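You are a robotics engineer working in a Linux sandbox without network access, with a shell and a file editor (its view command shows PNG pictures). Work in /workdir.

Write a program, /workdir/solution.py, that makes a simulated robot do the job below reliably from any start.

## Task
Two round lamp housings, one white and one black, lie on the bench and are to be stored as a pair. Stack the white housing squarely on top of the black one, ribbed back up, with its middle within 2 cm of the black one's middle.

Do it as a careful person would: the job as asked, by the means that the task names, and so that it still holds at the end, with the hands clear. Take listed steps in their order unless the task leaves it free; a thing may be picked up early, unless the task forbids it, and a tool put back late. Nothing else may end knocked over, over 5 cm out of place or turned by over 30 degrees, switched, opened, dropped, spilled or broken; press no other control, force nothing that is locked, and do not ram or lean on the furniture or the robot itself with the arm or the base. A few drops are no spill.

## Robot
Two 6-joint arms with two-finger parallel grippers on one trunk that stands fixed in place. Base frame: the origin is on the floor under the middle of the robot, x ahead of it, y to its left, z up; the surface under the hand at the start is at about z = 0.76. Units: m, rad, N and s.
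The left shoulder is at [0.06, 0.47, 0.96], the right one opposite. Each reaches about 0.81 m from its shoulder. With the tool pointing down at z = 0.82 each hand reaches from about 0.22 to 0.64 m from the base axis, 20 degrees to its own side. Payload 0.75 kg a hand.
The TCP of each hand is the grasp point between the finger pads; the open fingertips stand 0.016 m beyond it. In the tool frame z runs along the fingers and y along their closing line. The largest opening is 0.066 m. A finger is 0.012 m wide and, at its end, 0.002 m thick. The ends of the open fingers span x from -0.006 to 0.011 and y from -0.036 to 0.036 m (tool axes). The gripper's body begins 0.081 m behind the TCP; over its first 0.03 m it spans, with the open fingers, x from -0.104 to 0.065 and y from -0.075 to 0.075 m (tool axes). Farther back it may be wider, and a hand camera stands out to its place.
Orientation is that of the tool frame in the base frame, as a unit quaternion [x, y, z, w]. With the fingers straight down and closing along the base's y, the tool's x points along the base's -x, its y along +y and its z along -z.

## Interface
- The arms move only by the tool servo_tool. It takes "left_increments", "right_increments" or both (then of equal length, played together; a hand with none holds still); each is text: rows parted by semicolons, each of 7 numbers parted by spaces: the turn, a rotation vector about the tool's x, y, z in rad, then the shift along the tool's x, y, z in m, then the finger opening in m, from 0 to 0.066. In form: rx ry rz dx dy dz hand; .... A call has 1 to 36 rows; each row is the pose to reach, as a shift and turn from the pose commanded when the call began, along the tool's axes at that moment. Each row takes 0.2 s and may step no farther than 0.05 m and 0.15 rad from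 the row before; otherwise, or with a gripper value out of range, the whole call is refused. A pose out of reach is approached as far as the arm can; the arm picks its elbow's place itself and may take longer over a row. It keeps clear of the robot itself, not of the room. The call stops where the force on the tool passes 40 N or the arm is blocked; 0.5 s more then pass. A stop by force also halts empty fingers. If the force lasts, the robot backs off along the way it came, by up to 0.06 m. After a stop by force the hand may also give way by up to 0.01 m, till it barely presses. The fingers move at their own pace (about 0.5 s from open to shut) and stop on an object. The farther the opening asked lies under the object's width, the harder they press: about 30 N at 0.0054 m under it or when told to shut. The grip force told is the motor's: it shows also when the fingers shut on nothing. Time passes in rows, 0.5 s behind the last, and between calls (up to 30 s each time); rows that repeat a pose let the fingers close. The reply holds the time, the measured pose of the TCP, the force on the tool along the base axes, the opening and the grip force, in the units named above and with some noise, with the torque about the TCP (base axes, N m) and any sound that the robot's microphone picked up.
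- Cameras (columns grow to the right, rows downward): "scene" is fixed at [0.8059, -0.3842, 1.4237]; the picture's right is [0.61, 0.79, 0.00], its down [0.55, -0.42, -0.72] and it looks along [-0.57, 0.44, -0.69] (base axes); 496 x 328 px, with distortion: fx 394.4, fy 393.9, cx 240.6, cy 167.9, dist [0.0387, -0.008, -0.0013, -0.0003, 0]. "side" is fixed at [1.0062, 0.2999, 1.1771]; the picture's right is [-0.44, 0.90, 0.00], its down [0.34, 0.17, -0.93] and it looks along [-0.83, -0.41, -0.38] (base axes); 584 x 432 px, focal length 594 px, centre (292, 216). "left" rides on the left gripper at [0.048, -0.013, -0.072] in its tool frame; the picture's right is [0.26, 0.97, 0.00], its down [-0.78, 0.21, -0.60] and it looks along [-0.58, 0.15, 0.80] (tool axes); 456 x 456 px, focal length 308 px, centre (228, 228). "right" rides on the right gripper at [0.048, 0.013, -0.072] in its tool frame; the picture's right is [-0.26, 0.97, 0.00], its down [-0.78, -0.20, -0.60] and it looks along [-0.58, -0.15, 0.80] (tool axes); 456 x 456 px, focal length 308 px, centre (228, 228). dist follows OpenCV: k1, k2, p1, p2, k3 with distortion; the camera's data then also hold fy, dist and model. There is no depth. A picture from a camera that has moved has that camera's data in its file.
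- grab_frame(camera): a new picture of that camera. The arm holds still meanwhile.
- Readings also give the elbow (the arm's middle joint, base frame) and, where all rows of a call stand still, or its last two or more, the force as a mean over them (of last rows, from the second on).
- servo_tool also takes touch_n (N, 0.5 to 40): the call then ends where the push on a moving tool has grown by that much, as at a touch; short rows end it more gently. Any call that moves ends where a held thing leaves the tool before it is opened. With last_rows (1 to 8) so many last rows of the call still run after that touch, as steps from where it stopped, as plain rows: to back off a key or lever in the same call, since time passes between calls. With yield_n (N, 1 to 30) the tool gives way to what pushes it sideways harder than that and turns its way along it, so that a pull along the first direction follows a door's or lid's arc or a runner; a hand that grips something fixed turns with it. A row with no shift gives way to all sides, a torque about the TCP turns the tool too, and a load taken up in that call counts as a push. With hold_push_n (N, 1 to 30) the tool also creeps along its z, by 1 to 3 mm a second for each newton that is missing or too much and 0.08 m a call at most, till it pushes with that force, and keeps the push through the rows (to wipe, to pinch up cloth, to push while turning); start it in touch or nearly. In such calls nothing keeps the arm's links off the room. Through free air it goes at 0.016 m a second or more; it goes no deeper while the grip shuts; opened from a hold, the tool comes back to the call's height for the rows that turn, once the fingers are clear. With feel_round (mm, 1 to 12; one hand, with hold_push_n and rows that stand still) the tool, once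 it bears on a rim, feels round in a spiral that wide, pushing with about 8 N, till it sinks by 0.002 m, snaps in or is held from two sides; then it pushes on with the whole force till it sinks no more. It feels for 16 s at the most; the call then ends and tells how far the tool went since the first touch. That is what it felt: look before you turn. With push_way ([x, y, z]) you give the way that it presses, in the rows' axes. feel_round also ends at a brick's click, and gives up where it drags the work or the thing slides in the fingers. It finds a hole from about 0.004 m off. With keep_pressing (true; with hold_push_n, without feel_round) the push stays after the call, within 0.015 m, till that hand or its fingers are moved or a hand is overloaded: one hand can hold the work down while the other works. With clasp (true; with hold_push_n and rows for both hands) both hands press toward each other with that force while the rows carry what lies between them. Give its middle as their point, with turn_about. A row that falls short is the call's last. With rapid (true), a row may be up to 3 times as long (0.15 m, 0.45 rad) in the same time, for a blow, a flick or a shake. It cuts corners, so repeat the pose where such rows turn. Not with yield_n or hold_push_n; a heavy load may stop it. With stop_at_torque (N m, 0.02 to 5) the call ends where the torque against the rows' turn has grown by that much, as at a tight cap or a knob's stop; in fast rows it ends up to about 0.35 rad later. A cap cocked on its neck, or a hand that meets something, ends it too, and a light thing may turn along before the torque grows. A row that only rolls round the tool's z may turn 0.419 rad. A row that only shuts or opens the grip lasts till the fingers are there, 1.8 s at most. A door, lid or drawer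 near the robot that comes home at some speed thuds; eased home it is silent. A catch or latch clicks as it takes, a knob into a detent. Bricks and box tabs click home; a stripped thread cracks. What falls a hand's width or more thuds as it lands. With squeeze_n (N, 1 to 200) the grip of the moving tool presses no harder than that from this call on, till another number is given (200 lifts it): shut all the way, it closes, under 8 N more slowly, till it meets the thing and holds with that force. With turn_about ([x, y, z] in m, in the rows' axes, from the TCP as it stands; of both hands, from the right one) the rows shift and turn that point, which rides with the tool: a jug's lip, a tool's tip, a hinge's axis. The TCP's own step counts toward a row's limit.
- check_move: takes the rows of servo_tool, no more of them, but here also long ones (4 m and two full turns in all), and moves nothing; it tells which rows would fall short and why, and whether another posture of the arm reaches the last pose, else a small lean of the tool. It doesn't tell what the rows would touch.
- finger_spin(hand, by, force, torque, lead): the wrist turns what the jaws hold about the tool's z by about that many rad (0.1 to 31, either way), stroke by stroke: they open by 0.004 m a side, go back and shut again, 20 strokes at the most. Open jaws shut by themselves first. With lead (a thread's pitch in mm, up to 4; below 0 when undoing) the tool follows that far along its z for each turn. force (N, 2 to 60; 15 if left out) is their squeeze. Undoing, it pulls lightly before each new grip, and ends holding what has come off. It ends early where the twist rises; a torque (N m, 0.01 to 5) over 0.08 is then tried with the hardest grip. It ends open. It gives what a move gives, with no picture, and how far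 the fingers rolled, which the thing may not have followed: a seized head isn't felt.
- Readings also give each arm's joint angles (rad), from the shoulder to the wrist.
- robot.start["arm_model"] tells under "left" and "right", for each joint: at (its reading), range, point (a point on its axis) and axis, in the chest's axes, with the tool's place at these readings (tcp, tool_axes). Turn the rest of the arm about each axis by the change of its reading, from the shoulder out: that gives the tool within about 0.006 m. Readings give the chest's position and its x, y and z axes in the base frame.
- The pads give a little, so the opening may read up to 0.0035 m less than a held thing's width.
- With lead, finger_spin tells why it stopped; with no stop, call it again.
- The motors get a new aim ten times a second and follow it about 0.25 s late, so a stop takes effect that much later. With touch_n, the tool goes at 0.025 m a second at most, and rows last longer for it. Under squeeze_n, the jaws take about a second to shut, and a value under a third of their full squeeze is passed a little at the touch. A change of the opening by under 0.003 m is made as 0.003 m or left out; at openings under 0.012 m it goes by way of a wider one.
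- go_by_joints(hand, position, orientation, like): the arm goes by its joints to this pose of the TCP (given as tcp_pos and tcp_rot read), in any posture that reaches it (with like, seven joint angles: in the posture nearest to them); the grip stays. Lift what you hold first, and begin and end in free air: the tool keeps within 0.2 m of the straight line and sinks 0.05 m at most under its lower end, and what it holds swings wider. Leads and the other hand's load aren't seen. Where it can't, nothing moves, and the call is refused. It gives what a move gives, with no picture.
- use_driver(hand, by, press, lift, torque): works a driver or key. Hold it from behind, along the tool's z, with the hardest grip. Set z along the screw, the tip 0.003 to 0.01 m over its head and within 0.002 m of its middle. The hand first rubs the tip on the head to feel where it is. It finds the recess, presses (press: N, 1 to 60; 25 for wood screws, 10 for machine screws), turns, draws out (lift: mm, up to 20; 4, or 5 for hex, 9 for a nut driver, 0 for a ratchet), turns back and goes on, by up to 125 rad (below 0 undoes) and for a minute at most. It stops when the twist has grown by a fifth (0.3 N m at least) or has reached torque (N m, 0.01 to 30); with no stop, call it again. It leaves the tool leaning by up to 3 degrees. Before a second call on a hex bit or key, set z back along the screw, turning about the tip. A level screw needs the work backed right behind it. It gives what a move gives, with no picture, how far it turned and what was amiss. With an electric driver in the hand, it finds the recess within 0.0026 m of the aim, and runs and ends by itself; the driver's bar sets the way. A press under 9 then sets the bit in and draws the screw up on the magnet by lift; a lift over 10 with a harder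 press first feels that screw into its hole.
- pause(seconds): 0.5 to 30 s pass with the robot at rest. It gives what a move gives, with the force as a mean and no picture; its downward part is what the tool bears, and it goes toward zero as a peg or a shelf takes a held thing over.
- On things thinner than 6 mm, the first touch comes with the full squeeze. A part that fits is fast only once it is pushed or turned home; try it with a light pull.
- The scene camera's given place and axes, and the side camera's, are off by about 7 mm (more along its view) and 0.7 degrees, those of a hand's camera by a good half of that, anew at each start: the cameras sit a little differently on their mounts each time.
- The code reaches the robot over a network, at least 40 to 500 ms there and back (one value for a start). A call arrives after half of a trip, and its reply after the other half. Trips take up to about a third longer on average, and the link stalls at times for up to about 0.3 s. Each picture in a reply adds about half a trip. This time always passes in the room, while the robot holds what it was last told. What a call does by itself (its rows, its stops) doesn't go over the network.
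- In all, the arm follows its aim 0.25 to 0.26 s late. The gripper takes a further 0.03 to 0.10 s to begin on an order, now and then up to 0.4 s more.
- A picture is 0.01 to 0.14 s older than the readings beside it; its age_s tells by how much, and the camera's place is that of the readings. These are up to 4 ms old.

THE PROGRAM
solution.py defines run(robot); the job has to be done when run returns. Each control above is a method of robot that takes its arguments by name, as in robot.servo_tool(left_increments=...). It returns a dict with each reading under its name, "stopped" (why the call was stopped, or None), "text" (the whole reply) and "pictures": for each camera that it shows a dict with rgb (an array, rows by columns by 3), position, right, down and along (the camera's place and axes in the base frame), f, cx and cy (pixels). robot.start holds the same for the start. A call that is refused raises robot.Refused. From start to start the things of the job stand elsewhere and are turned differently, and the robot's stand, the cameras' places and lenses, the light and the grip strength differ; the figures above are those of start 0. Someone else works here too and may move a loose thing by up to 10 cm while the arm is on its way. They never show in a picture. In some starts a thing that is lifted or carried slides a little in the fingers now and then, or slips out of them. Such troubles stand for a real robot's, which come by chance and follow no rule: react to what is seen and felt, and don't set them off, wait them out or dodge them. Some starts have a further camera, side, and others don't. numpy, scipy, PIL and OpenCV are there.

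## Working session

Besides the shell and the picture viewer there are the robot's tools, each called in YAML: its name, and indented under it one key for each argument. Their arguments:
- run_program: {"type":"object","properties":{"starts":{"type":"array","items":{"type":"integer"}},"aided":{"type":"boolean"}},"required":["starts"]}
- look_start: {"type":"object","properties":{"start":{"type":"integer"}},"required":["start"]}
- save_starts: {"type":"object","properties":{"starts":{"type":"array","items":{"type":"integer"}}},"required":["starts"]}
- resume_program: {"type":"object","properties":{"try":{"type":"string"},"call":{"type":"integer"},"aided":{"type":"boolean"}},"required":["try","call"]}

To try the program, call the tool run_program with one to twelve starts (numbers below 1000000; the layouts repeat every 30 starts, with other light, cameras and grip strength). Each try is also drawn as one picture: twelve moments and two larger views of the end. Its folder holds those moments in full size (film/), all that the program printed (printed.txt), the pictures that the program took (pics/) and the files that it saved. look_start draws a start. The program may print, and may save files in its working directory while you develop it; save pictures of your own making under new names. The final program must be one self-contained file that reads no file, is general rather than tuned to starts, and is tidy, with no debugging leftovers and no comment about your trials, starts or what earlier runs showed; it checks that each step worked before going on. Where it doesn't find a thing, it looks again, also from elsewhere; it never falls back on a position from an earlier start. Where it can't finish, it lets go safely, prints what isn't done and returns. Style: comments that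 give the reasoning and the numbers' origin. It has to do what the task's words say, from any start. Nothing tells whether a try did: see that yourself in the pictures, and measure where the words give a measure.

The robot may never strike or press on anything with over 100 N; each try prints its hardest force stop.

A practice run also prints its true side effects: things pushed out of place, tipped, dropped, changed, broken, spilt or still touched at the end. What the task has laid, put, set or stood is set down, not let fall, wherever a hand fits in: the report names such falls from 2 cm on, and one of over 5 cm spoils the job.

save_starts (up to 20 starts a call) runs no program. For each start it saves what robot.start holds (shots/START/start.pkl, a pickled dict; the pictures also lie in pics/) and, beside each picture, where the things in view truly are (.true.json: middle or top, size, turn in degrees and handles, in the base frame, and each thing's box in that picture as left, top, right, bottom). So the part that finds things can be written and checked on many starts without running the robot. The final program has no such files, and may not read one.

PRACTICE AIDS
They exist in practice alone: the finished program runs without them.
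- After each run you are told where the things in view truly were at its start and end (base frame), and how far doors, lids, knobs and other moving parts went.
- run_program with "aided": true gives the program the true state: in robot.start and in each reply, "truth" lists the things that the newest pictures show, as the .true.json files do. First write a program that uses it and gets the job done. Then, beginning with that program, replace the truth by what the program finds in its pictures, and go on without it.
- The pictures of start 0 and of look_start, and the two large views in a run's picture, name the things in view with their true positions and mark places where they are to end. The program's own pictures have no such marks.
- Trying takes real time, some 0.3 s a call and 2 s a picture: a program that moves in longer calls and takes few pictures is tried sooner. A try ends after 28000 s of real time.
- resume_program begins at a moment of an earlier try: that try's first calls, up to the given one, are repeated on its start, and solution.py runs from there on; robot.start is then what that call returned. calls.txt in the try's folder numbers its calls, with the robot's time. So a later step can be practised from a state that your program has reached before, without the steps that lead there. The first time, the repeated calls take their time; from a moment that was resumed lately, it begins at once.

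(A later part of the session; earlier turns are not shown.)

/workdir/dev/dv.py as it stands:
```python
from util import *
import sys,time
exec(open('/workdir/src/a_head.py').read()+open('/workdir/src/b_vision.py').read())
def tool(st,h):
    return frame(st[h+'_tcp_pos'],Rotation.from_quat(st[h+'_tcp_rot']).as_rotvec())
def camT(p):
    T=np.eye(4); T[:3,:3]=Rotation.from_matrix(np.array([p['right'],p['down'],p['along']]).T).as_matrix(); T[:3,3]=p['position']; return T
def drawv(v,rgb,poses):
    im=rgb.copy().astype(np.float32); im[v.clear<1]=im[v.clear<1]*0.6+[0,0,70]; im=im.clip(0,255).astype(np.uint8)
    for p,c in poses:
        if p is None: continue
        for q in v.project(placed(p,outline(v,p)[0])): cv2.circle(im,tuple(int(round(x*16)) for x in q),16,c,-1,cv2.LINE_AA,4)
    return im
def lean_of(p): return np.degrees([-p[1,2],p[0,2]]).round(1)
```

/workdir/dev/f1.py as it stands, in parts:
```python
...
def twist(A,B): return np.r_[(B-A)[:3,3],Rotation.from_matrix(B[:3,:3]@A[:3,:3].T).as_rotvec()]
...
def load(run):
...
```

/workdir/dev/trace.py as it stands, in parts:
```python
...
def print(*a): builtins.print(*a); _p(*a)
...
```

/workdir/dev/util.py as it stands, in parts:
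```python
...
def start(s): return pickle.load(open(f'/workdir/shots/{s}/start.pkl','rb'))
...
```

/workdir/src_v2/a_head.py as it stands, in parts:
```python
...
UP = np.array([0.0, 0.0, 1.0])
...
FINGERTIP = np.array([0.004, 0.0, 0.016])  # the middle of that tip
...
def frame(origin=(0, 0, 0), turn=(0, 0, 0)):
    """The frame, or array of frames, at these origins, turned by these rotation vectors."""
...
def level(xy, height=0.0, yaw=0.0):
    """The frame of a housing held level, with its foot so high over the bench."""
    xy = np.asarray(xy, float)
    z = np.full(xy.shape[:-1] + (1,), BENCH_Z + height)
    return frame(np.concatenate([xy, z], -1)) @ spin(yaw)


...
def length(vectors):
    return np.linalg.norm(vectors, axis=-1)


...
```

```bash
cd /workdir/dev && cat > e1.py <<'EOF'
from f1 import *
np.set_printoptions(precision=1,suppress=True,linewidth=200)
for run in sys.argv[1:]:
    L=pickle.load(open('../runs/%s/exp.pkl'%run,'rb')); print(run)
    for i,(tag,t,aim,tl,J,q,F) in enumerate(L):
        if tag.startswith('step'):
            j=int(tag.split()[1]); 
            def dq(k): return np.linalg.solve(L[i-1][4],twist(L[i-1][3],L[k][3]))*1000
            def lag(k): return np.linalg.solve(L[k][4],twist(L[k][3],L[k][2]))*1000
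            print('%-14s'%tag,'lag0 %5.1f'%lag(i-1)[j],'moved',np.array([dq(k)[j] for k in range(i,i+5)]),'lag %5.1f'%lag(i+4)[j],'others',np.delete(dq(i+4),j),'F',np.round(L[i+4][6]))
    print([round(L[k][1]-L[1][1],1) for k in range(2,7)], (L[2][4][:3]).round(2))
EOF
python3 e1.py 011_start1 011_start12
```

```text
011_start1
step 1 0.03    lag0   9.2 moved [34.3 34.5 35.1 34.8 35. ] lag   4.5 others [-0.3 -2.   0.5 -3.2 -4.6] F [-10.   8.   1.]
step 1 -0.018  lag0   4.5 moved [-0.   0.1  0.2  0.3 -0.2] lag -13.3 others [-1.1 -1.6  0.9  0.3 -2.6] F [ 4. -5.  0.]
step 1 -0.018  lag0 -13.3 moved [-0.8 -1.2 -1.4 -3.1 -3.6] lag -27.6 others [ 0.2  1.6 -6.5 -0.   8.3] F [10. -9. -4.]
step 1 -0.018  lag0 -27.6 moved [ -6.7  -8.2  -7.7  -9.9 -10.7] lag -34.0 others [ 0.7 -3.1 -1.1  2.9  3. ] F [ 5. -6. -6.]
step 1 0.018   lag0 -34.0 moved [-1.  -1.2 -1.3 -1.2 -1.8] lag -14.1 others [-0.4 -0.3  1.3 -1.6 -2.4] F [ 1. -2. -3.]
step 1 0.003   lag0 -14.1 moved [ 0.   0.1  0.1  0.2 -1.1] lag -10.0 others [ 0.   1.1  0.6 -1.8 -0.7] F [ 1. -1. -0.]
step 1 -0.003  lag0 -10.0 moved [-0.1 -0.4 -0.3 -0.4  0. ] lag -13.0 others [-0.2 -3.6 -0.7  3.9 -1.2] F [-0.  1. -2.]
step 2 0.015   lag0   6.2 moved [ 9.1 10.8 12.4 10.8 11.8] lag   9.4 others [ 0.2 -0.6  2.3 -0.5 -1.7] F [ 4. -4. -0.]
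step 2 -0.006  lag0   9.4 moved [-0.1 -0.7 -1.8  0.3  0.7] lag   2.7 others [-0.4 -1.6  0.6 -1.3  0.7] F [ 3. -3.  1.]
step 2 -0.006  lag0   2.7 moved [-3.5 -5.8 -3.8 -3.9 -4.9] lag   1.5 others [-0.5 -1.2 -0.   0.1  0.7] F [ 2. -2.  0.]
step 2 -0.003  lag0   1.5 moved [-0.5 -1.3  0.1 -2.8 -4.1] lag   2.5 others [-0.   0.4 -0.4  0.9  2.6] F [-1.  1. -2.]
step 2 0.003   lag0   2.5 moved [-1.6  2.9  3.9  5.1  4.1] lag   1.4 others [-0.2 -0.3  1.8 -2.7 -5.4] F [ 7. -6.  0.]
step 2 0.003   lag0   1.4 moved [0.9 1.  1.  1.4 2.3] lag   2.1 others [-0.2 -1.1  0.5 -1.  -0.9] F [ 2. -1.  0.]
step 0 0.008   lag0   1.6 moved [6.2 6.3 6.4 6.6 6.7] lag   2.9 others [ 0.3 -3.4 -0.5  3.6  2.4] F [-2.  3. -2.]
step 0 -0.002  lag0   2.9 moved [0.3 0.1 0.1 0.3 0.2] lag   0.7 others [-0.7  1.2 -0.1 -0.  -1.3] F [ 0. -0. -1.]
step 0 -0.002  lag0   0.7 moved [ 0.1  0.1 -0.1 -0.2 -0.3] lag  -1.0 others [-0.5  0.6 -0.8 -1.1  5.7] F [ 1. -2. -1.]
step 0 0.001   lag0  -1.0 moved [-0.  -0.1 -0.3 -0.3 -0.4] lag   0.4 others [ 0.3 -0.5  0.   0.4 -0.3] F [ 2. -0. -0.]
step 0 0.001   lag0   0.4 moved [-0.1 -0.  -0.   0.3  0.4] lag   1.0 others [-0.4  1.2  0.3 -1.4  1.3] F [-2.  3. -1.]
step 4 0.02    lag0  -4.8 moved [16.  15.4 15.4 15.2 15.8] lag  -0.6 others [-0.2 -1.4  2.6  3.7 -7.7] F [-0.  1. -2.]
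step 4 -0.005  lag0  -0.6 moved [-0.3  0.5  1.   2.5  3.9] lag  -9.5 others [ 0.1  1.9 -6.3 -1.5  2.5] F [-5.  5. -2.]
step 4 -0.005  lag0  -9.5 moved [-15.4 -11.7 -12.  -11.9 -12.1] lag  -2.4 others [ 0.2 -0.2  5.6  1.   0.4] F [1. 0. 0.]
step 4 0.005   lag0  -2.4 moved [-0.1 -0.7 -0.9 -0.9 -0.9] lag   3.5 others [-0.3 -0.   1.7  0.5 -2.6] F [ 2. -3.  2.]
step 3 0.02    lag0  -5.8 moved [ 7.5 11.7 11.6 11.4  7.8] lag   6.3 others [ 2.  -0.4 -3.7  7.5  7.8] F [1. 0. 0.]
step 3 -0.005  lag0   6.3 moved [-0.1 -0.7  3.8  3.6 -0.8] lag   2.2 others [ 0.2  0.6 -2.8  1.9  1.4] F [ 1. -0. -0.]
step 3 -0.005  lag0   2.2 moved [-5.9 -6.2 -3.7 -6.3 -6.2] lag   3.3 others [-0.6 -0.7  1.5 -1.4 -0.9] F [ 1. -1.  1.]
step 3 0.005   lag0   3.3 moved [-0.1  0.   0.  -0.   0.1] lag   8.2 others [ 0.8 -0.3  1.2 -1.2  0.3] F [ 0. -1.  0.]
step 5 0.02    lag0  -4.0 moved [11.8 13.9 14.3 14.4 14.9] lag   1.2 others [ 0.3  0.1 -1.7  3.9  1.1] F [-2.  3. -0.]
step 5 -0.005  lag0   1.2 moved [-0.  -3.2 -3.2 -3.1 -3.1] lag  -0.7 others [-1.3  0.1 -0.3  3.3 -0.7] F [-2.  1.  0.]
step 5 -0.005  lag0  -0.7 moved [-0.  -0.1  0.9  1.   0.6] lag  -6.3 others [-0.1  0.5 -0.3 -0.5  1.7] F [ 1. -1.  0.]
step 5 0.005   lag0  -6.3 moved [-0.1 -0.1 -0.1 -0.1 -0.3] lag  -1.0 others [ 0.1  0.   0.7  0.2 -0.7] F [ 2. -1.  0.]
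[1.1, 2.0, 3.0, 4.5, 7.7] [[-0.4 -0.1 -0.2 -0.1 -0.2  0. ]
 [-0.4  0.1  0.2 -0.1  0.1  0. ]
 [-0.  -0.6 -0.3  0.1 -0.  -0. ]]
011_start12
step 1 0.03    lag0 -11.6 moved [21.5 22.1 23.2 23.3 24.8] lag  -7.0 others [ 1.7 -3.3  2.9 -4.8 -1.8] F [-9.  9.  2.]
step 1 -0.018  lag0  -7.0 moved [1.  1.4 0.1 0.5 0.3] lag -25.0 others [-0.5 -8.   3.9  7.  -4. ] F [-1.  1. -0.]
step 1 -0.018  lag0 -25.0 moved [ 0.4  0.1 -0.1 -1.8 -2.4] lag -40.1 others [ 0.1 -1.7 -0.3 -3.7 -4.1] F [ 1. -1. -4.]
step 1 -0.018  lag0 -40.1 moved [-0.5 -2.1 -2.6 -3.4 -4.3] lag -52.9 others [ 0.4 -8.3 -2.5  7.5  4.1] F [ 3. -3. -5.]
step 1 0.018   lag0 -52.9 moved [-0.7 -1.4 -1.6 -1.4 -2.4] lag -32.4 others [-0.4  2.   3.9 -1.7 -7.1] F [-3.  2. -2.]
step 1 0.003   lag0 -32.4 moved [ 0.4  0.   0.1 -0.2 -0.5] lag -28.9 others [ 0.1  1.6  0.3 -1.1 -0.5] F [ 5. -3.  1.]
step 1 -0.003  lag0 -28.9 moved [-0.2 -0.4 -0.4 -0.5 -1. ] lag -30.9 others [-0.   0.4 -0.2  0.5  0.3] F [ 2. -2. -1.]
step 2 0.015   lag0   2.3 moved [14.7 16.4 16.9 16.  20.3] lag  -2.0 others [ 0.8 -2.9 -3.1 -5.2  8.2] F [ 8. -7.  0.]
step 2 -0.006  lag0  -2.0 moved [ 1.4  1.2  1.1 -1.3  0.3] lag  -8.4 others [-0.9 -0.9  5.3 -3.5 -8.6] F [ 4. -4. -1.]
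step 2 -0.006  lag0  -8.4 moved [-3.3 -2.5 -2.  -6.7 -6.4] lag  -8.6 others [ 0.2 -1.5 -1.4  3.3  3. ] F [-4.  4. -2.]
step 2 -0.003  lag0  -8.6 moved [ -9.   -7.8  -9.5 -11.7 -10.1] lag  -2.0 others [ 0.7 -0.3 -1.9  5.5  3.3] F [-4.  3. -2.]
step 2 0.003   lag0  -2.0 moved [-1.  -0.6 -0.1 -0.1 -0.1] lag   1.1 others [ 0.  -0.1 -0.1  0.2  0.1] F [ 1. -1.  0.]
step 2 0.003   lag0   1.1 moved [0.9 2.6 6.2 7.4 6.6] lag  -2.2 others [-0.1 -0.2  0.9 -3.9 -1.1] F [ 5. -4. -0.]
step 0 0.008   lag0  -0.9 moved [3.9 4.1 4.3 4.5 5. ] lag   2.1 others [-0.7  0.6 -0.6 -0.8 -0.6] F [ 2. -1. -1.]
step 0 -0.002  lag0   2.1 moved [-0.3 -0.5 -0.3 -0.3 -0.5] lag   0.5 others [-1.1  0.7  1.7 -0.7 -5.8] F [-0. -0. -0.]
step 0 -0.002  lag0   0.5 moved [-1.  -1.2 -1.2 -1.2 -1.2] lag  -0.2 others [ 0.1 -0.9  0.1  1.2 -0.9] F [-0.  0.  0.]
step 0 0.001   lag0  -0.2 moved [-0. -0.  0.  0.  0.] lag   0.8 others [-0.1 -0.1 -0.1  0.2  0.1] F [ 0. -0.  0.]
step 0 0.001   lag0   0.8 moved [-0.  -0.   0.1 -0.5 -0.4] lag   2.1 others [-0.3  1.2  2.   2.2 -2.5] F [ 3. -3.  0.]
step 4 0.02    lag0  -2.2 moved [4.  5.8 7.9 7.  9.3] lag   8.3 others [ 2.6 -1.3  3.6 -2.9 11.5] F [ 0. -1. -1.]
step 4 -0.005  lag0   8.3 moved [5.2 3.  4.6 5.3 7.3] lag  -3.9 others [-1.4  1.3 -5.6  0.6 -0.8] F [-5.  3. -1.]
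step 4 -0.005  lag0  -3.9 moved [ -6.8  -6.8 -10.8 -10.8 -13.8] lag   4.8 others [ 0.8 -2.   4.9 -0.8 -0.9] F [ 2. -1.  0.]
step 4 0.005   lag0   4.8 moved [ 7.4  8.2  8.7 10.2 11. ] lag  -1.0 others [-0.8  0.9 -2.5  0.5 -4.2] F [-3.  2. -1.]
step 3 0.02    lag0  21.0 moved [15.4 15.2 15.  14.7 14.4] lag  26.2 others [ 1.5  0.5 -3.1 -0.1  9.4] F [-2.  2. -0.]
step 3 -0.005  lag0  26.2 moved [3.6 3.5 3.4 3.3 3.3] lag  17.9 others [-0.8 -0.3  0.8 -1.5 -2.9] F [-1. -1. -0.]
step 3 -0.005  lag0  17.9 moved [-10.1  -8.1  -7.8 -11.  -10.4] lag  23.6 others [ 1.2 -0.5  4.4 -7.3  1. ] F [ 7. -5.  1.]
step 3 0.005   lag0  23.6 moved [10.  10.1  9.   8.7  8.3] lag  20.1 others [-0.6  0.5 -2.9  5.8 -1.6] F [-3.  2. -1.]
step 5 0.02    lag0  -9.1 moved [18.1 18.5 18.9 18.9 18.9] lag  -7.6 others [ 0.   0.9 -3.1 -3.8  2.2] F [-1.  2. -0.]
step 5 -0.005  lag0  -7.6 moved [0.1 0.1 0.1 0.4 0.5] lag -13.2 others [ 0.1 -0.  -0.7 -0.3  0.6] F [-0.  0.  0.]
step 5 -0.005  lag0 -13.2 moved [-14.6 -12.1 -12.5 -13.1 -12.8] lag  -5.5 others [-0.4 -1.5  4.4  5.3 -2. ] F [ 2. -2.  2.]
step 5 0.005   lag0  -5.5 moved [ 9.7 10.  10.  10.2  9. ] lag  -9.5 others [ 0.6  0.3  0.5 -6.  -1.3] F [ 1.  0. -0.]
[1.2, 2.3, 3.3, 5.0, 8.3] [[-0.4 -0.1 -0.2 -0.1 -0.2  0. ]
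 [-0.4  0.1  0.2 -0.1  0.1 -0. ]
 [-0.  -0.6 -0.3  0.1 -0.   0. ]]
```

```bash
cd /workdir/dev && cat > e2.py <<'EOF'
from f1 import *
np.set_printoptions(precision=1,suppress=True,linewidth=200)
def hand_at(station, tilt):
    radius, height = station
    return frame((radius, 0, height), (0, tilt, 0)) @ frame(turn=(np.pi, 0, 0)) @ frame(-FINGERTIP)
G=np.linalg.inv(hand_at((0.08,0.014),0.5))
for run in sys.argv[1:]:
    L=pickle.load(open('../runs/%s/exp.pkl'%run,'rb')); print(run)
    for k in range(1,5):
        D=np.array([twist(L[i+k-1][3]@G,L[i+k][3]@G)*1000 for i,l in enumerate(L) if l[0].startswith('step') and l[0][5]!='1'])
        print(k,'rms',np.sqrt((D**2).mean(0)),'median abs',np.median(np.abs(D),0))
    P=np.array([twist(L[1][3]@G,l[3]@G)*1000 for l in L[62:92]]); print(P)
EOF
python3 e2.py 011_start1 011_start12
```

```text
011_start1
1 rms [0.1 0.1 0.2 1.  0.9 0.8] median abs [0.1 0.1 0.1 0.  0.  0. ]
2 rms [0.1 0.1 0.1 0.9 0.7 0.4] median abs [0.1 0.1 0.  0.  0.  0. ]
3 rms [0.2 0.1 0.2 0.6 0.4 0.8] median abs [0.1 0.1 0.1 0.  0.  0. ]
4 rms [0.2 0.1 0.2 0.9 0.7 1.2] median abs [0.1 0.1 0.1 0.  0.  0. ]
[[ 0.7  1.3 -8.7  8.5  5.9 -0. ]
 [ 0.7  1.3 -8.8  8.5  5.9 -0. ]
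 [ 0.7  1.3 -8.8  8.5  5.9 -0. ]
 [ 0.7  1.4 -8.8  8.5  5.9 -0. ]
 [ 0.6  1.5 -8.8  8.5  5.9 -0. ]
 [-2.5 -0.6 -8.7  8.8  8.3 -2.1]
 [-2.6 -0.9 -8.4  8.5  8.  -3.5]
 [-2.6 -1.  -8.3  8.5  8.  -3.5]
 [-2.6 -1.1 -8.1  8.5  8.  -3.5]
 [-2.7 -1.4 -8.   8.5  7.3 -6.2]
 [-2.9 -1.4 -8.1  8.8  6.9 -7.6]
 [-2.9 -1.3 -8.1  8.8  6.9 -7.6]
 [-2.9 -1.3 -8.1  8.8  6.9 -7.6]
 [-3.  -1.3 -8.1  8.8  6.9 -7.6]
 [-3.1 -1.2 -8.1  8.8  6.9 -7.6]
 [-2.8 -1.2 -8.   8.8  7.6 -4.9]
 [-2.8 -1.2 -8.   8.8  7.6 -4.9]
 [-2.8 -1.1 -8.   8.8  7.6 -4.9]
 [-2.7 -1.1 -8.   8.8  7.6 -4.9]
 [-2.4 -1.  -8.   8.8  8.3 -2.1]
 [-2.4 -1.  -8.   8.8  8.3 -2.1]
 [-2.4 -0.9 -8.   8.8  8.3 -2.1]
 [-2.3 -0.9 -8.   8.8  8.3 -2.1]
 [-2.3 -0.9 -8.   8.8  8.3 -2.1]
 [-2.2 -0.9 -8.   8.8  8.3 -2.1]
 [-2.2 -0.8 -8.   8.8  8.3 -2.1]
 [-2.3 -0.8 -8.2  8.8  8.3 -2.1]
 [-2.4 -0.7 -8.2  8.8  8.3 -2.1]
 [-2.3 -0.7 -8.3  8.8  9.   0.6]
 [-2.3 -1.  -8.   8.5  8.7 -0.7]]
011_start12
1 rms [0.2 0.1 0.2 0.5 0.9 1. ] median abs [0.1 0.1 0.1 0.  0.  0. ]
2 rms [0.1 0.1 0.2 0.9 0.6 0.7] median abs [0.1 0.1 0.1 0.  0.  0. ]
3 rms [0.2 0.1 0.2 0.7 0.7 0.6] median abs [0.1 0.1 0.1 0.  0.  0. ]
4 rms [0.3 0.2 0.3 1.2 1.6 0.9] median abs [0.1 0.1 0.1 0.  0.  0. ]
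[[ -0.3  -3.   -0.9  -3.1   1.   -7.5]
 [ -0.5  -2.9  -1.1  -3.1   1.   -7.5]
 [ -0.4  -2.8  -1.3  -4.1  -0.1  -5.8]
 [ -0.7  -2.9  -1.5  -4.1  -0.1  -5.8]
 [ -1.   -2.8  -1.8  -4.2   2.7  -6.5]
 [ -3.   -4.3  -1.7  -4.2   1.3 -12. ]
 [ -3.1  -4.3  -1.7  -4.2   1.3 -12. ]
 [ -3.2  -4.4  -1.7  -4.2   1.3 -12. ]
 [ -3.3  -4.4  -1.6  -4.2   1.3 -12. ]
 [ -3.5  -4.6  -1.6  -4.2   1.3 -12. ]
 [ -3.7  -4.2  -1.6  -4.2   1.3 -12. ]
 [ -3.9  -4.3  -1.4  -4.2   0.6 -14.7]
 [ -3.9  -4.4  -1.3  -4.2   0.6 -14.7]
 [ -3.7  -4.6  -1.   -4.5   1.  -13.4]
 [ -3.7  -4.7  -0.9  -5.9  -1.1 -15.8]
 [ -3.3  -4.4  -0.9  -5.9  -1.1 -15.8]
 [ -3.2  -4.3  -0.8  -5.9  -1.1 -15.8]
 [ -3.2  -4.3  -0.8  -5.9  -1.1 -15.8]
 [ -3.2  -4.3  -0.8  -5.9  -1.1 -15.8]
 [ -3.2  -4.3  -0.7  -5.9  -1.1 -15.8]
 [ -3.2  -4.3  -0.7  -5.9  -1.1 -15.8]
 [ -3.2  -4.3  -0.7  -5.9  -1.1 -15.8]
 [ -3.2  -4.3  -0.6  -5.9  -1.1 -15.8]
 [ -3.2  -4.3  -0.6  -5.9  -1.1 -15.8]
 [ -3.2  -4.3  -0.6  -5.9  -1.1 -15.8]
 [ -3.2  -4.3  -0.6  -5.9  -1.1 -15.8]
 [ -3.3  -4.2  -0.7  -5.9  -1.1 -15.8]
 [ -3.4  -4.2  -0.7  -5.9  -1.1 -15.8]
 [ -3.7  -4.2  -0.8  -5.6   1.3 -17.8]
 [ -4.   -4.   -0.8  -5.6   1.3 -17.8]]
```

```bash
cd /workdir && cat > dev/exp2.py <<'EOF'

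import pickle
np.set_printoptions(precision=1, suppress=True, linewidth=220)
def twist(A,B): return np.r_[(B-A)[:3,3],Rotation.from_matrix(B[:3,:3]@A[:3,:3].T).as_rotvec()]
def hand_at(station, tilt):
    radius, height = station
    return frame((radius, 0, height), (0, tilt, 0)) @ frame(turn=(np.pi, 0, 0)) @ frame(-FINGERTIP)
def between(start, end, share):
    turn = Rotation.from_matrix(end[:3, :3] @ start[:3, :3].T).as_rotvec()
    origin = start[:3, 3] + share * (end - start)[:3, 3]
    return frame(origin, share * turn) @ frame(-start[:3, 3]) @ start
class A:
    def __init__(s,robot,hand):
        s.robot,s.hand,s.st=robot,hand,robot.start; s.trail=np.zeros(2); s.lag=0
        model = robot.start["arm_model"][hand]
        joints = np.array([model["point"][i] for i in (1, 3, 5)] + [model["tcp"]])
        s.upper, s.fore, s.to_tcp = length(np.diff(joints, axis=0)); s.sh=joints[0] + robot.start["chest position"]
    def tool(s): return frame(s.st[s.hand+'_tcp_pos'],Rotation.from_quat(s.st[s.hand+'_tcp_rot']).as_rotvec())
    def angle(s,T):
        w=T[:3,3]-s.to_tcp*T[:3,2]-s.sh; d=length(w)
        return np.arcsin(w[2]/d)+np.arccos(min((d*d+s.upper**2-s.fore**2)/(2*d*s.upper),1))
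    def raised(s,T,a):
        w=T[:3,3]-s.to_tcp*T[:3,2]-s.sh; ax=np.cross(w,UP); ax/=length(ax)
        return frame(s.sh,ax*a)@frame(-s.sh)@T
    def move(s,goal,step=0.012,dead=0.002):
        tool=s.tool(); t=twist(tool,goal); n=int(np.ceil(max(length(t[:3])/step,length(t[3:])/min(4*step,0.12))))
        way=s.angle(goal)-s.angle(tool); mid=s.trail.mean(); side=int(way>0)
        lead=mid+(s.trail[side]-mid)*min(abs(way)/dead,1)
        aims=[s.raised(between(tool,goal,min(k/n,1)),lead-s.lag) for k in range(n+3)]+[s.raised(goal,mid-s.lag)]
        rows=[]
        for a in aims:
            c=np.linalg.inv(tool)@a
            rows.append(' '.join('%.5f'%v for v in [*Rotation.from_matrix(c[:3,:3]).as_rotvec(),*c[:3,3],0.066]))
        s.st=s.robot.servo_tool(**{s.hand+'_increments':'; '.join(rows)})
        short=s.angle(goal)-s.angle(s.tool())
        if abs(way)>dead: s.trail[side]=lead+short
        s.lag=mid+short
        return 'way %5.1f short %5.1f trail %s'%(way*1e3,short*1e3,s.trail*1e3)
def run(robot):
    a=A(robot,'left'); G=hand_at((0.08,0.014),0.5); Gi=np.linalg.inv(G); F=open('trace.txt','w')
    def go(W,step=0.012,tag=''):
        r=a.move(W@G,step); e=twist(W,a.tool()@Gi)*1e3
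        print(tag,r,'err',e[:3],np.degrees(e[3:]/1e3),file=F,flush=True); return e
    S=level((0.5,0.2),0.10,2.4); E=level((0.42,-0.12),0.10,1.7)
    go(S,0.03,'big'); go(S,0.03,'big'); go(S)
    for k in range(1,4): go(frame((0,0,0.02*k))@S,0.008,'lift')
    for k in range(1,9): go(frame((0,0,0.06))@between(S,E,k/8),tag='leg')
    for k in (0.055,0.05,0.047,0.045): go(frame((0,0,k))@E,tag='down')
    rng=np.random.default_rng(0)
    for trial in range(10):
        W=frame((*rng.uniform(-0.002,0.002,2),0.045))@E
        for k in range(12):
            e=go(W,tag='fine%d'%trial)
            if length(e[:2])<0.4 and abs(e[2])<1: break
        a.st=robot.pause(seconds=3); print('after pause',twist(W,a.tool()@Gi)[:3]*1e3,file=F,flush=True)
EOF
cat src/a_head.py dev/exp2.py > solution.py
```

```text
(no output)
```

run_program:
  starts: [1,12]
  aided: true

```text
start 1: the program ran to its end; ended at 239 s after 121 calls; force stops 0; side effects: none; picture: runs/012_start1/film.png
truly, at the start (base frame, m): downlight housing middle [0.518, 0.172, 0.781], turned 140.0 degrees; downlight housing middle [0.352, -0.109, 0.78], turned 3.0 degrees; spring clip middle [0.273, -0.113, 0.783], turned to -0.0 degrees (shut 0.0, open 145.0); spring clip middle [0.458, 0.223, 0.785], turned to -0.0 degrees (shut 0.0, open 145.0); spring clip middle [0.431, -0.105, 0.783], turned to -0.0 degrees (shut 0.0, open 145.0); spring clip middle [0.579, 0.121, 0.783], turned to -0.0 degrees (shut 0.0, open 145.0)
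truly, at the end (base frame, m): downlight housing middle [0.518, 0.172, 0.781], turned 140.0 degrees; downlight housing middle [0.352, -0.109, 0.78], turned 3.0 degrees; spring clip middle [0.431, -0.105, 0.783], turned to -0.0 degrees (shut 0.0, open 145.0); spring clip middle [0.273, -0.113, 0.783], turned to -0.0 degrees (shut 0.0, open 145.0); spring clip middle [0.579, 0.121, 0.783], turned to -0.0 degrees (shut 0.0, open 145.0); spring clip middle [0.458, 0.223, 0.785], turned to -0.0 degrees (shut 0.0, open 145.0)
truly, parts that move: spring clip turns from 0 (shut) to 145 (open) degrees: -0 at the start, -0 to -0 on the way, -0 at the end; spring clip turns from 0 (shut) to 145 (open) degrees: -0 at the start, -0 to -0 on the way, -0 at the end; spring clip turns from 0 (shut) to 145 (open) degrees: -0 at the start, -0 to -0 on the way, -0 at the end; spring clip turns from 0 (shut) to 145 (open) degrees: -0 at the start, -0 to -0 on the way, -0 at the end

start 12: the program ran to its end; ended at 253 s after 122 calls; force stops 0; side effects: none; picture: runs/012_start12/film.png
truly, at the start (base frame, m): downlight housing middle [0.518, 0.172, 0.781], turned 140.0 degrees; downlight housing middle [0.451, -0.13, 0.78], turned -77.0 degrees; spring clip middle [0.433, -0.053, 0.783], turned to -0.0 degrees (shut 0.0, open 145.0); spring clip middle [0.469, -0.207, 0.783], turned to -0.0 degrees (shut 0.0, open 145.0)
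truly, at the end (base frame, m): downlight housing middle [0.518, 0.172, 0.781], turned 140.0 degrees; downlight housing middle [0.451, -0.13, 0.78], turned -77.0 degrees; spring clip middle [0.433, -0.053, 0.783], turned to -0.0 degrees (shut 0.0, open 145.0); spring clip middle [0.469, -0.207, 0.783], turned to -0.0 degrees (shut 0.0, open 145.0); spring clip middle [0.579, 0.121, 0.783], turned to -0.0 degrees (shut 0.0, open 145.0); spring clip middle [0.458, 0.223, 0.785], turned to -0.0 degrees (shut 0.0, open 145.0)
truly, parts that move: spring clip turns from 0 (shut) to 145 (open) degrees: -0 at the start, -0 to -0 on the way, -0 at the end; spring clip turns from 0 (shut) to 145 (open) degrees: -0 at the start, -0 to -0 on the way, -0 at the end; spring clip turns from 0 (shut) to 145 (open) degrees: -0 at the start, -0 to -0 on the way, -0 at the end; spring clip turns from 0 (shut) to 145 (open) degrees: -0 at the start, -0 to -0 on the way, -0 at the end
```

```bash
cd /workdir && cat runs/012_start12/trace.txt | tr -s ' '; head -15 runs/012_start1/trace.txt | tr -s ' ';  cut -d' ' -f1 runs/012_start1/trace.txt | uniq -c | grep fine | tr '\n' ' '; grep after runs/012_start1/trace.txt | tr '\n' ' '
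```

```text
big way -107.7 short -2.2 trail [-2.2 0. ] err [-3.1 6.9 -6. ] [1.3 0.3 0.2]
big way -2.2 short -0.4 trail [-2.6 0. ] err [ 0.9 -1.1 1.7] [-0.1 -0.3 -0.5]
 way -0.4 short 0.1 trail [-2.6 0. ] err [ 1.1 -1. 1.5] [-0.1 -0.1 0.1]
lift way 39.9 short 31.1 trail [-2.6 31.1] err [ -4.3 1.4 -18.3] [0.8 1.7 0.1]
lift way 66.9 short 1.9 trail [-2.6 33. ] err [ 1. -0.7 1.2] [-0.1 0.2 0.1]
lift way 33.5 short -3.8 trail [-2.6 29.2] err [-1.1 0.2 -0.1] [-0.1 -0.2 -0.1]
leg way -47.3 short -1.7 trail [-4.3 29.2] err [1.1 1.8 1.2] [ 0.3 -0. 0.2]
leg way -54.1 short 3.0 trail [-1.3 29.2] err [ 1. 0. -0.7] [ 0.1 -0. 0.2]
leg way -58.0 short -3.0 trail [-4.4 29.2] err [-0.9 0. 1.5] [ 0.1 0. -0.3]
leg way -72.8 short 1.5 trail [-2.8 29.2] err [ 1.3 0.4 -0.2] [ 0.1 -0.1 0.2]
leg way -77.7 short 2.2 trail [-0.7 29.2] err [-0.9 0.4 -2.2] [ 0.1 0.1 -0.3]
leg way -88.3 short 2.7 trail [ 2. 29.2] err [ 1.7 -0.3 0.1] [ 0.1 -0.1 0.4]
leg way -102.8 short 1.5 trail [ 3.6 29.2] err [ 0.1 0.2 -0.3] [ 0.2 -0.1 -0.1]
leg way -128.0 short 4.3 trail [ 7.9 29.2] err [-0.1 -0.4 -1. ] [ 0.2 -0.1 -0.2]
down way 1.8 short -0.3 trail [ 7.9 29.2] err [ 0.8 -2.3 3.1] [-0.5 -0.3 0. ]
down way -3.2 short -1.3 trail [ 6.6 29.2] err [-0.3 -0.9 2.5] [-0.2 -0. 0.1]
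down way -3.1 short -3.0 trail [ 3.7 29.2] err [-0.6 0.3 -0.4] [ 0.1 -0.1 0.1]
down way -4.3 short 4.2 trail [ 7.9 29.2] err [-0.6 -0.1 -3.1] [ 0.1 0.2 -0.2]
fine0 way -0.4 short 0.5 trail [ 7.9 29.2] err [-0.9 1.6 -2.8] [ 0.3 0.3 -0. ]
fine0 way 0.5 short 0.4 trail [ 7.9 29.2] err [-0.4 0.6 -0.1] [ 0.1 0.2 -0.1]
fine0 way 0.4 short -0.5 trail [ 7.9 29.2] err [ 1.8 -0.8 1.9] [-0.4 -0.3 0. ]
fine0 way -0.5 short 0.7 trail [ 7.9 29.2] err [ 1.1 -0.7 1.3] [-0.2 -0.1 0.1]
fine0 way 0.7 short -0.6 trail [ 7.9 29.2] err [ 0.1 0.3 -0.3] [ 0.3 -0.3 0. ]
after pause [-0.3 0.6 -1.1]
fine1 way 2.6 short 3.0 trail [ 7.9 32.2] err [-0.7 -1.4 0.4] [-0.2 0.1 -0.1]
fine1 way 3.0 short 2.0 trail [ 7.9 34.2] err [-0.7 0.7 -2.7] [0.3 0.2 0.1]
fine1 way 2.0 short 3.6 trail [ 7.9 37.8] err [-0.3 0. -2.9] [ 0.2 -0.1 -0.2]
fine1 way 3.6 short 3.4 trail [ 7.9 41.3] err [-1.4 -0.2 -2.5] [ 0.2 0.3 -0.1]
fine1 way 3.4 short 2.6 trail [ 7.9 43.9] err [ 0.4 0.5 -2.1] [0.1 0.3 0.2]
fine1 way 2.6 short 0.4 trail [ 7.9 44.3] err [ 1.1 2. -2.4] [0.3 0. 0.1]
fine1 way 0.4 short 1.5 trail [ 7.9 44.3] err [ 0.2 0.8 -1.2] [0.2 0.2 0.1]
fine1 way 1.5 short -0.5 trail [ 7.9 44.3] err [ 1.9 -1.7 3.1] [-0.5 -0.3 0.2]
fine1 way -0.5 short -0.5 trail [ 7.9 44.3] err [-1.3 0.2 1. ] [ 0.1 0.2 -0.2]
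fine1 way -0.5 short 0.4 trail [ 7.9 44.3] err [-0.3 -0.8 -1.1] [-0.2 -0. 0.1]
fine1 way 0.4 short 1.3 trail [ 7.9 44.3] err [-2.1 1.1 -2.3] [ 0.4 0.4 -0.2]
fine1 way 1.3 short -1.2 trail [ 7.9 44.3] err [ 0.2 -0.4 0.1] [-0.1 -0.2 -0.1]
after pause [ 0.4 -0.8 1.3]
fine2 way 1.8 short 2.1 trail [ 7.9 44.3] err [ 0.5 -0.6 -0.9] [-0.1 -0.1 0.1]
fine2 way 2.1 short -0.4 trail [ 7.9 44. ] err [-1.5 0.8 -1.7] [ 0.2 0.3 -0.1]
fine2 way -0.4 short 1.9 trail [ 7.9 44. ] err [ 0.2 0.9 -0.4] [0.2 0.3 0.1]
fine2 way 1.9 short -0.0 trail [ 7.9 44. ] err [ 2.5 -0.5 1.2] [-0.2 -0.4 0.2]
fine2 way -0.0 short 0.0 trail [ 7.9 44. ] err [1.1 0.1 0.7] [-0. -0.1 0.1]
fine2 way 0.0 short -1.2 trail [ 7.9 44. ] err [ 0.8 -0. 0.5] [-0.1 -0.1 0.2]
fine2 way -1.2 short -0.8 trail [ 7.9 44. ] err [-1.9 0.3 -0.3] [ 0.1 0.4 -0.1]
fine2 way -0.8 short 1.3 trail [ 7.9 44. ] err [ 0.1 -0.1 0.2] [ 0. -0.1 -0.2]
after pause [-0.1 -0. 0.1]
fine3 way 0.3 short -1.7 trail [ 7.9 44. ] err [1. 0.3 0.6] [-0.1 -0.2 -0.1]
fine3 way -1.7 short 0.5 trail [ 7.9 44. ] err [-1.3 0.3 0.3] [ 0.2 0.3 -0.1]
fine3 way 0.5 short -3.0 trail [ 7.9 44. ] err [ 1.6 -1.1 2.6] [-0.4 -0.4 0.2]
fine3 way -3.0 short -1.4 trail [ 6.5 44. ] err [-1.9 -0.1 -0. ] [ 0. 0.3 -0.1]
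fine3 way -1.4 short -0.3 trail [ 6.5 44. ] err [-1.3 0. 0.1] [ 0.1 -0. -0.4]
fine3 way -0.3 short -0.8 trail [ 6.5 44. ] err [1.2 0.2 0.5] [ 0.1 -0.2 0.3]
fine3 way -0.8 short -0.1 trail [ 6.5 44. ] err [ 0.6 -1.1 1. ] [-0.2 -0.1 0.2]
fine3 way -0.1 short -1.0 trail [ 6.5 44. ] err [-0.1 -1.2 1.2] [-0.3 -0.3 -0.2]
fine3 way -1.0 short -1.9 trail [ 6.5 44. ] err [-2.3 1.9 -1.2] [ 0.6 0.4 -0. ]
fine3 way -1.9 short 2.0 trail [ 6.5 44. ] err [0.7 0.3 0.3] [0.1 0.1 0. ]
fine3 way 2.0 short 1.7 trail [ 6.5 45.7] err [ 1.7 -1.2 2.4] [-0.4 -0.1 -0. ]
fine3 way 1.7 short 1.8 trail [ 6.5 45.7] err [ 1.3 0.3 -1.8] [-0.2 -0. 0.1]
after pause [ 1. 0.3 -1.9]
fine4 way 4.5 short 4.5 trail [ 6.5 50.2] err [ 0.3 0.5 -3.1] [0.4 0. 0. ]
fine4 way 4.5 short 2.2 trail [ 6.5 52.4] err [-0.4 -0.2 -2.3] [0.1 0.1 0.1]
fine4 way 2.2 short 2.1 trail [ 6.5 54.5] err [-2.2 -0.1 -1.2] [ 0.2 0.4 -0.1]
fine4 way 2.1 short 0.3 trail [ 6.5 54.8] err [ 1.3 -0.2 1.6] [-0.2 -0.2 -0.1]
fine4 way 0.3 short 0.4 trail [ 6.5 54.8] err [1.1 0.3 0.6] [-0.1 -0.1 -0.1]
fine4 way 0.4 short 0.7 trail [ 6.5 54.8] err [-0. 0.6 -1.7] [ 0.1 0. -0. ]
fine4 way 0.7 short -0.1 trail [ 6.5 54.8] err [-0.2 0.9 -2.1] [0.2 0.3 0.5]
fine4 way -0.1 short -0.8 trail [ 6.5 54.8] err [-1.1 0.7 -1.1] [ 0.3 0. -0.1]
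fine4 way -0.8 short 1.7 trail [ 6.5 54.8] err [-0.8 -0.9 0.2] [ 0. -0.1 -0.2]
fine4 way 1.7 short -0.7 trail [ 6.5 54.8] err [-0.5 -1.7 1.7] [-0.3 -0.1 -0. ]
fine4 way -0.7 short -2.0 trail [ 6.5 54.8] err [-0.3 0.3 0.6] [ 0.1 -0.1 -0. ]
after pause [0.4 0.1 1. ]
fine5 way -17.7 short 8.1 trail [14.7 54.8] err [ 1. 0.9 -4.8] [ 0.3 0.2 -0. ]
fine5 way 8.1 short 0.2 trail [14.7 55. ] err [ 0.4 0.9 -2.1] [0.2 0. 0.1]
fine5 way 0.2 short -1.0 trail [14.7 55. ] err [-0.4 0.2 -0.9] [-0.1 0.2 0.1]
fine5 way -1.0 short 1.5 trail [14.7 55. ] err [-0.3 -0.1 2. ] [ 0.1 -0. -0.4]
fine5 way 1.5 short 0.3 trail [14.7 55. ] err [ 1.6 -1.3 1.3] [-0.4 -0.3 0.2]
fine5 way 0.3 short -0.1 trail [14.7 55. ] err [ 0.2 -0.4 -0.1] [ 0. -0.2 0.1]
fine5 way -0.1 short -2.2 trail [14.7 55. ] err [-0.3 0.3 -0.5] [ 0.2 -0.2 0.1]
fine5 way -2.2 short -1.5 trail [13.2 55. ] err [-3.9 1.4 -0.8] [ 0.3 0.7 -0.5]
fine5 way -1.5 short -2.6 trail [13.2 55. ] err [ 0.7 -1.2 2.5] [-0.5 -0.2 0. ]
fine5 way -2.6 short -0.6 trail [12.5 55. ] err [1.2 0.6 1. ] [ 0.1 -0.1 0.2]
fine5 way -0.6 short -1.9 trail [12.5 55. ] err [1.2 0.2 1.7] [-0. -0.3 0. ]
fine5 way -1.9 short -2.1 trail [12.5 55. ] err [-0.4 -1. 2.2] [-0.2 -0.2 -0.1]
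after pause [-0.4 -0.9 2.2]
fine6 way -2.5 short -1.9 trail [10.7 55. ] err [-0.7 -0.5 1.5] [-0.2 0.1 0. ]
fine6 way -1.9 short -1.6 trail [10.7 55. ] err [-0.7 -0.7 2.3] [-0.1 -0.1 -0.3]
fine6 way -1.6 short -2.2 trail [10.7 55. ] err [-0. 0.7 -0.1] [ 0.1 -0.1 -0. ]
fine6 way -2.2 short -0.5 trail [10.2 55. ] err [ 0.2 -0.1 1.2] [-0.2 0.1 0. ]
fine6 way -0.5 short -1.0 trail [10.2 55. ] err [ 1. -0.3 1.3] [-0.2 -0.1 0.1]
fine6 way -1.0 short -0.1 trail [10.2 55. ] err [1.4 0.7 0.1] [ 0.1 -0.3 0. ]
fine6 way -0.1 short -3.0 trail [10.2 55. ] err [-0.5 -0.7 1.5] [-0.3 0.1 0.1]
fine6 way -3.0 short -1.7 trail [ 8.4 55. ] err [-0.3 1.3 -0.4] [0.4 0. 0. ]
fine6 way -1.7 short 3.4 trail [ 8.4 55. ] err [-0.2 0. -0.8] [ 0.3 0.1 -0. ]
after pause [ 0.1 -0.5 0.6]
fine7 way 5.0 short 5.2 trail [ 8.4 60.1] err [-0.2 -1.4 -2.1] [-0.2 0.1 0. ]
fine7 way 5.2 short -6.6 trail [ 8.4 53.5] err [ 0.8 -0.8 3. ] [-0.5 -0.3 0.2]
fine7 way -6.6 short 2.7 trail [11.2 53.5] err [-2.3 1.6 -4.3] [ 0.6 0.6 -0.1]
fine7 way 2.7 short 1.9 trail [11.2 55.4] err [-0.2 0.3 -1.4] [ 0.2 -0.1 -0.2]
fine7 way 1.9 short 1.9 trail [11.2 55.4] err [ 0.5 -0.9 1.6] [-0.1 -0.1 -0.1]
fine7 way 1.9 short 0.7 trail [11.2 55.4] err [ 0.1 0.2 -1.7] [ 0. -0. -0.]
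fine7 way 0.7 short 0.5 trail [11.2 55.4] err [ 0.3 -0.1 0.3] [-0.1 0.1 0. ]
after pause [0.5 0. 0.2]
fine8 way 4.3 short 1.6 trail [11.2 57. ] err [ 0.6 -0.7 1.2] [0. 0. 0.3]
fine8 way 1.6 short 0.1 trail [11.2 57. ] err [-0.7 0.2 -2.7] [0.2 0. 0.1]
fine8 way 0.1 short 0.3 trail [11.2 57. ] err [-0.9 0.5 -2.8] [0.3 0.1 0.1]
fine8 way 0.3 short 0.2 trail [11.2 57. ] err [-1.1 0.8 -1. ] [-0. 0.2 -0.5]
fine8 way 0.2 short 0.3 trail [11.2 57. ] err [2. 1.1 1.8] [ 0.1 -0.1 0.1]
fine8 way 0.3 short -0.0 trail [11.2 57. ] err [ 1.2 -0.7 2.9] [-0.1 -0.2 0.1]
fine8 way -0.0 short -1.1 trail [11.2 57. ] err [ 1. -0.6 -0.6] [-0.1 -0.3 0.3]
fine8 way -1.1 short -0.6 trail [11.2 57. ] err [-3.7 -0.2 -1. ] [ 0.1 0.4 -0.5]
fine8 way -0.6 short -2.0 trail [11.2 57. ] err [ 0.2 -0.2 1.5] [-0.2 -0. 0.1]
fine8 way -2.0 short -1.4 trail [11.2 57. ] err [0.7 0.4 0.7] [ 0. -0.2 0. ]
fine8 way -1.4 short -1.8 trail [11.2 57. ] err [0.1 0.4 1.2] [ 0. -0. -0.]
fine8 way -1.8 short -1.8 trail [11.2 57. ] err [ 1. -0.7 2.4] [-0.2 -0.1 0.3]
after pause [ 0.8 -0.8 2.6]
fine9 way 4.4 short -2.8 trail [11.2 54.2] err [ 2.3 -0.7 4. ] [-0.3 -0.5 0.1]
fine9 way -2.8 short -3.5 trail [ 7.7 54.2] err [-0.7 0.1 0.2] [-0.1 -0.1 -0.1]
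fine9 way -3.5 short 3.3 trail [11. 54.2] err [-2.7 1.2 -2.3] [ 0.5 0.6 -0.4]
fine9 way 3.3 short -4.2 trail [11. 50.1] err [ 1.3 -0.9 2.5] [-0.5 -0.3 0.2]
fine9 way -4.2 short -2.2 trail [ 8.7 50.1] err [0.3 0.6 0.4] [ 0.1 -0.1 0.1]
fine9 way -2.2 short -1.9 trail [ 6.8 50.1] err [ 0.3 -0. 0.9] [-0. -0.1 0.1]
after pause [ 0.3 -0. 0.8]
big way 63.4 short -12.6 trail [ 0. -12.6] err [ 0.4 -2.7 7.6] [-0.5 -0.3 -0.1]
big way -12.6 short -7.9 trail [ -7.9 -12.6] err [ 0.3 -0.2 3.6] [-0.6 -0.5 -0.2]
 way -7.9 short -0.7 trail [ -8.5 -12.6] err [-0.4 2.5 -1.7] [0.3 0.1 0.3]
lift way 39.1 short 36.1 trail [-8.5 23.6] err [ -3.6 1.4 -19.1] [ 1.1 1.9 -0.2]
lift way 71.9 short 3.3 trail [-8.5 26.9] err [-0.5 -0.7 -1.3] [-0.1 0.4 0.1]
lift way 34.9 short -5.0 trail [-8.5 21.9] err [-1. -0.7 1.3] [-0.2 -0.2 -0.1]
leg way -48.5 short -2.4 trail [-11. 21.9] err [2.1 1.6 2.2] [ 0. -0.3 0.2]
leg way -54.8 short -1.0 trail [-12. 21.9] err [ 0.1 0.5 -0.2] [ 0.1 -0. 0.3]
leg way -62.0 short 0.3 trail [-11.6 21.9] err [0.2 0. 0.5] [ 0.1 -0.1 -0.3]
leg way -69.4 short 2.0 trail [-9.6 21.9] err [-0.5 -0.9 -0.2] [-0.1 0.1 -0.2]
leg way -77.3 short 0.6 trail [-9. 21.9] err [ 0.5 1.2 -1.4] [ 0.4 -0.1 0.1]
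leg way -89.9 short -4.1 trail [-13.2 21.9] err [0.4 0.2 2.8] [-0.2 -0.1 0. ]
leg way -109.7 short 3.9 trail [-9.3 21.9] err [ 0.4 -0.8 -0.2] [-0. -0.1 -0.2]
leg way -125.8 short 3.4 trail [-5.9 21.9] err [ 1.6 0.5 -0.6] [ 0.3 -0. 0.3]
down way 0.8 short 1.4 trail [-5.9 21.9] err [ 0.6 -1.2 -1. ] [-0.2 -0.3 -0. ]
      6 fine0      12 fine1      12 fine2       2 fine3      12 fine4      12 fine5      12 fine6       4 fine7       9 fine8      12 fine9 after pause [ 0.  -0.1  0.7] after pause [-0.3 -0.6  2.7] after pause [-0.7 -0.8  2.1] after pause [-0.2 -0.1  0.3] after pause [-0.5 -0.7  2.3] after pause [ 1.5 -1.1  1.5] after pause [ 0.1  0.4 -0.9] after pause [-0.1 -0.4  1. ] after pause [ 0.2  0.3 -0.7] after pause [-0.2 -0.4  0.8] 
```

```bash
cd /workdir && python3 - <<'EOF'
s=open('dev/exp2.py').read()
s=s[:s.index('    rng=np.random')]
s+='''    rng=np.random.default_rng(0)
    def raw(d,n=3):
        a.st=robot.servo_tool(left_increments='; '.join([' '.join('%.5f'%v for v in [0,0,0,*d,0.066])]*n))
    W=frame((0,0,0.045))@E
    for size,n in ((0.00002,3),(0.0002,3),(0.0002,1),(0.0006,3)):
        P=[]
        for k in range(14):
            raw(np.array([1,1,1])*size*(-1)**k,n); P.append(np.r_[twist(W,a.tool()@Gi)[:3]*1e3,a.st['left_ft_force']])
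        P=np.array(P); print('tiny',size,n,'std',P.std(0),'diff',np.diff(P,axis=0).std(0),file=F); print(P[:,:4].T,file=F)
    for gain in (0.5,0.3):
      for trial in range(3):
        W=frame((*rng.uniform(-0.002,0.002,2),0.045))@E; P=[]
        for k in range(14):
            now=a.tool(); a.move(between(now,W@G,gain),dead=0.002*gain); P.append(twist(W,a.tool()@Gi)[:3]*1e3)
        print('gain',gain,'rms',np.sqrt((np.array(P)[3:]**2).mean(0)),a.trail*1e3,file=F); print(np.array(P).T,file=F,flush=True)
'''
open('dev/exp3.py','w').write(s)
EOF
cat src/a_head.py dev/exp3.py > solution.py
```

```text
(no output)
```

run_program:
  starts: [12]
  aided: true

```text
start 12: the program ran to its end; ended at 271 s after 158 calls; force stops 0; side effects: none; picture: runs/013_start12/film.png
truly, at the start (base frame, m): downlight housing middle [0.518, 0.172, 0.781], turned 140.0 degrees; downlight housing middle [0.451, -0.13, 0.78], turned -77.0 degrees; spring clip middle [0.433, -0.053, 0.783], turned to -0.0 degrees (shut 0.0, open 145.0); spring clip middle [0.469, -0.207, 0.783], turned to -0.0 degrees (shut 0.0, open 145.0)
truly, at the end (base frame, m): downlight housing middle [0.518, 0.172, 0.781], turned 140.0 degrees; downlight housing middle [0.451, -0.13, 0.78], turned -77.0 degrees; spring clip middle [0.433, -0.053, 0.783], turned to -0.0 degrees (shut 0.0, open 145.0); spring clip middle [0.469, -0.207, 0.783], turned to -0.0 degrees (shut 0.0, open 145.0); spring clip middle [0.579, 0.121, 0.783], turned to -0.0 degrees (shut 0.0, open 145.0); spring clip middle [0.458, 0.223, 0.785], turned to -0.0 degrees (shut 0.0, open 145.0)
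truly, parts that move: spring clip turns from 0 (shut) to 145 (open) degrees: -0 at the start, -0 to -0 on the way, -0 at the end; spring clip turns from 0 (shut) to 145 (open) degrees: -0 at the start, -0 to -0 on the way, -0 at the end; spring clip turns from 0 (shut) to 145 (open) degrees: -0 at the start, -0 to -0 on the way, -0 at the end; spring clip turns from 0 (shut) to 145 (open) degrees: -0 at the start, -0 to -0 on the way, -0 at the end
```

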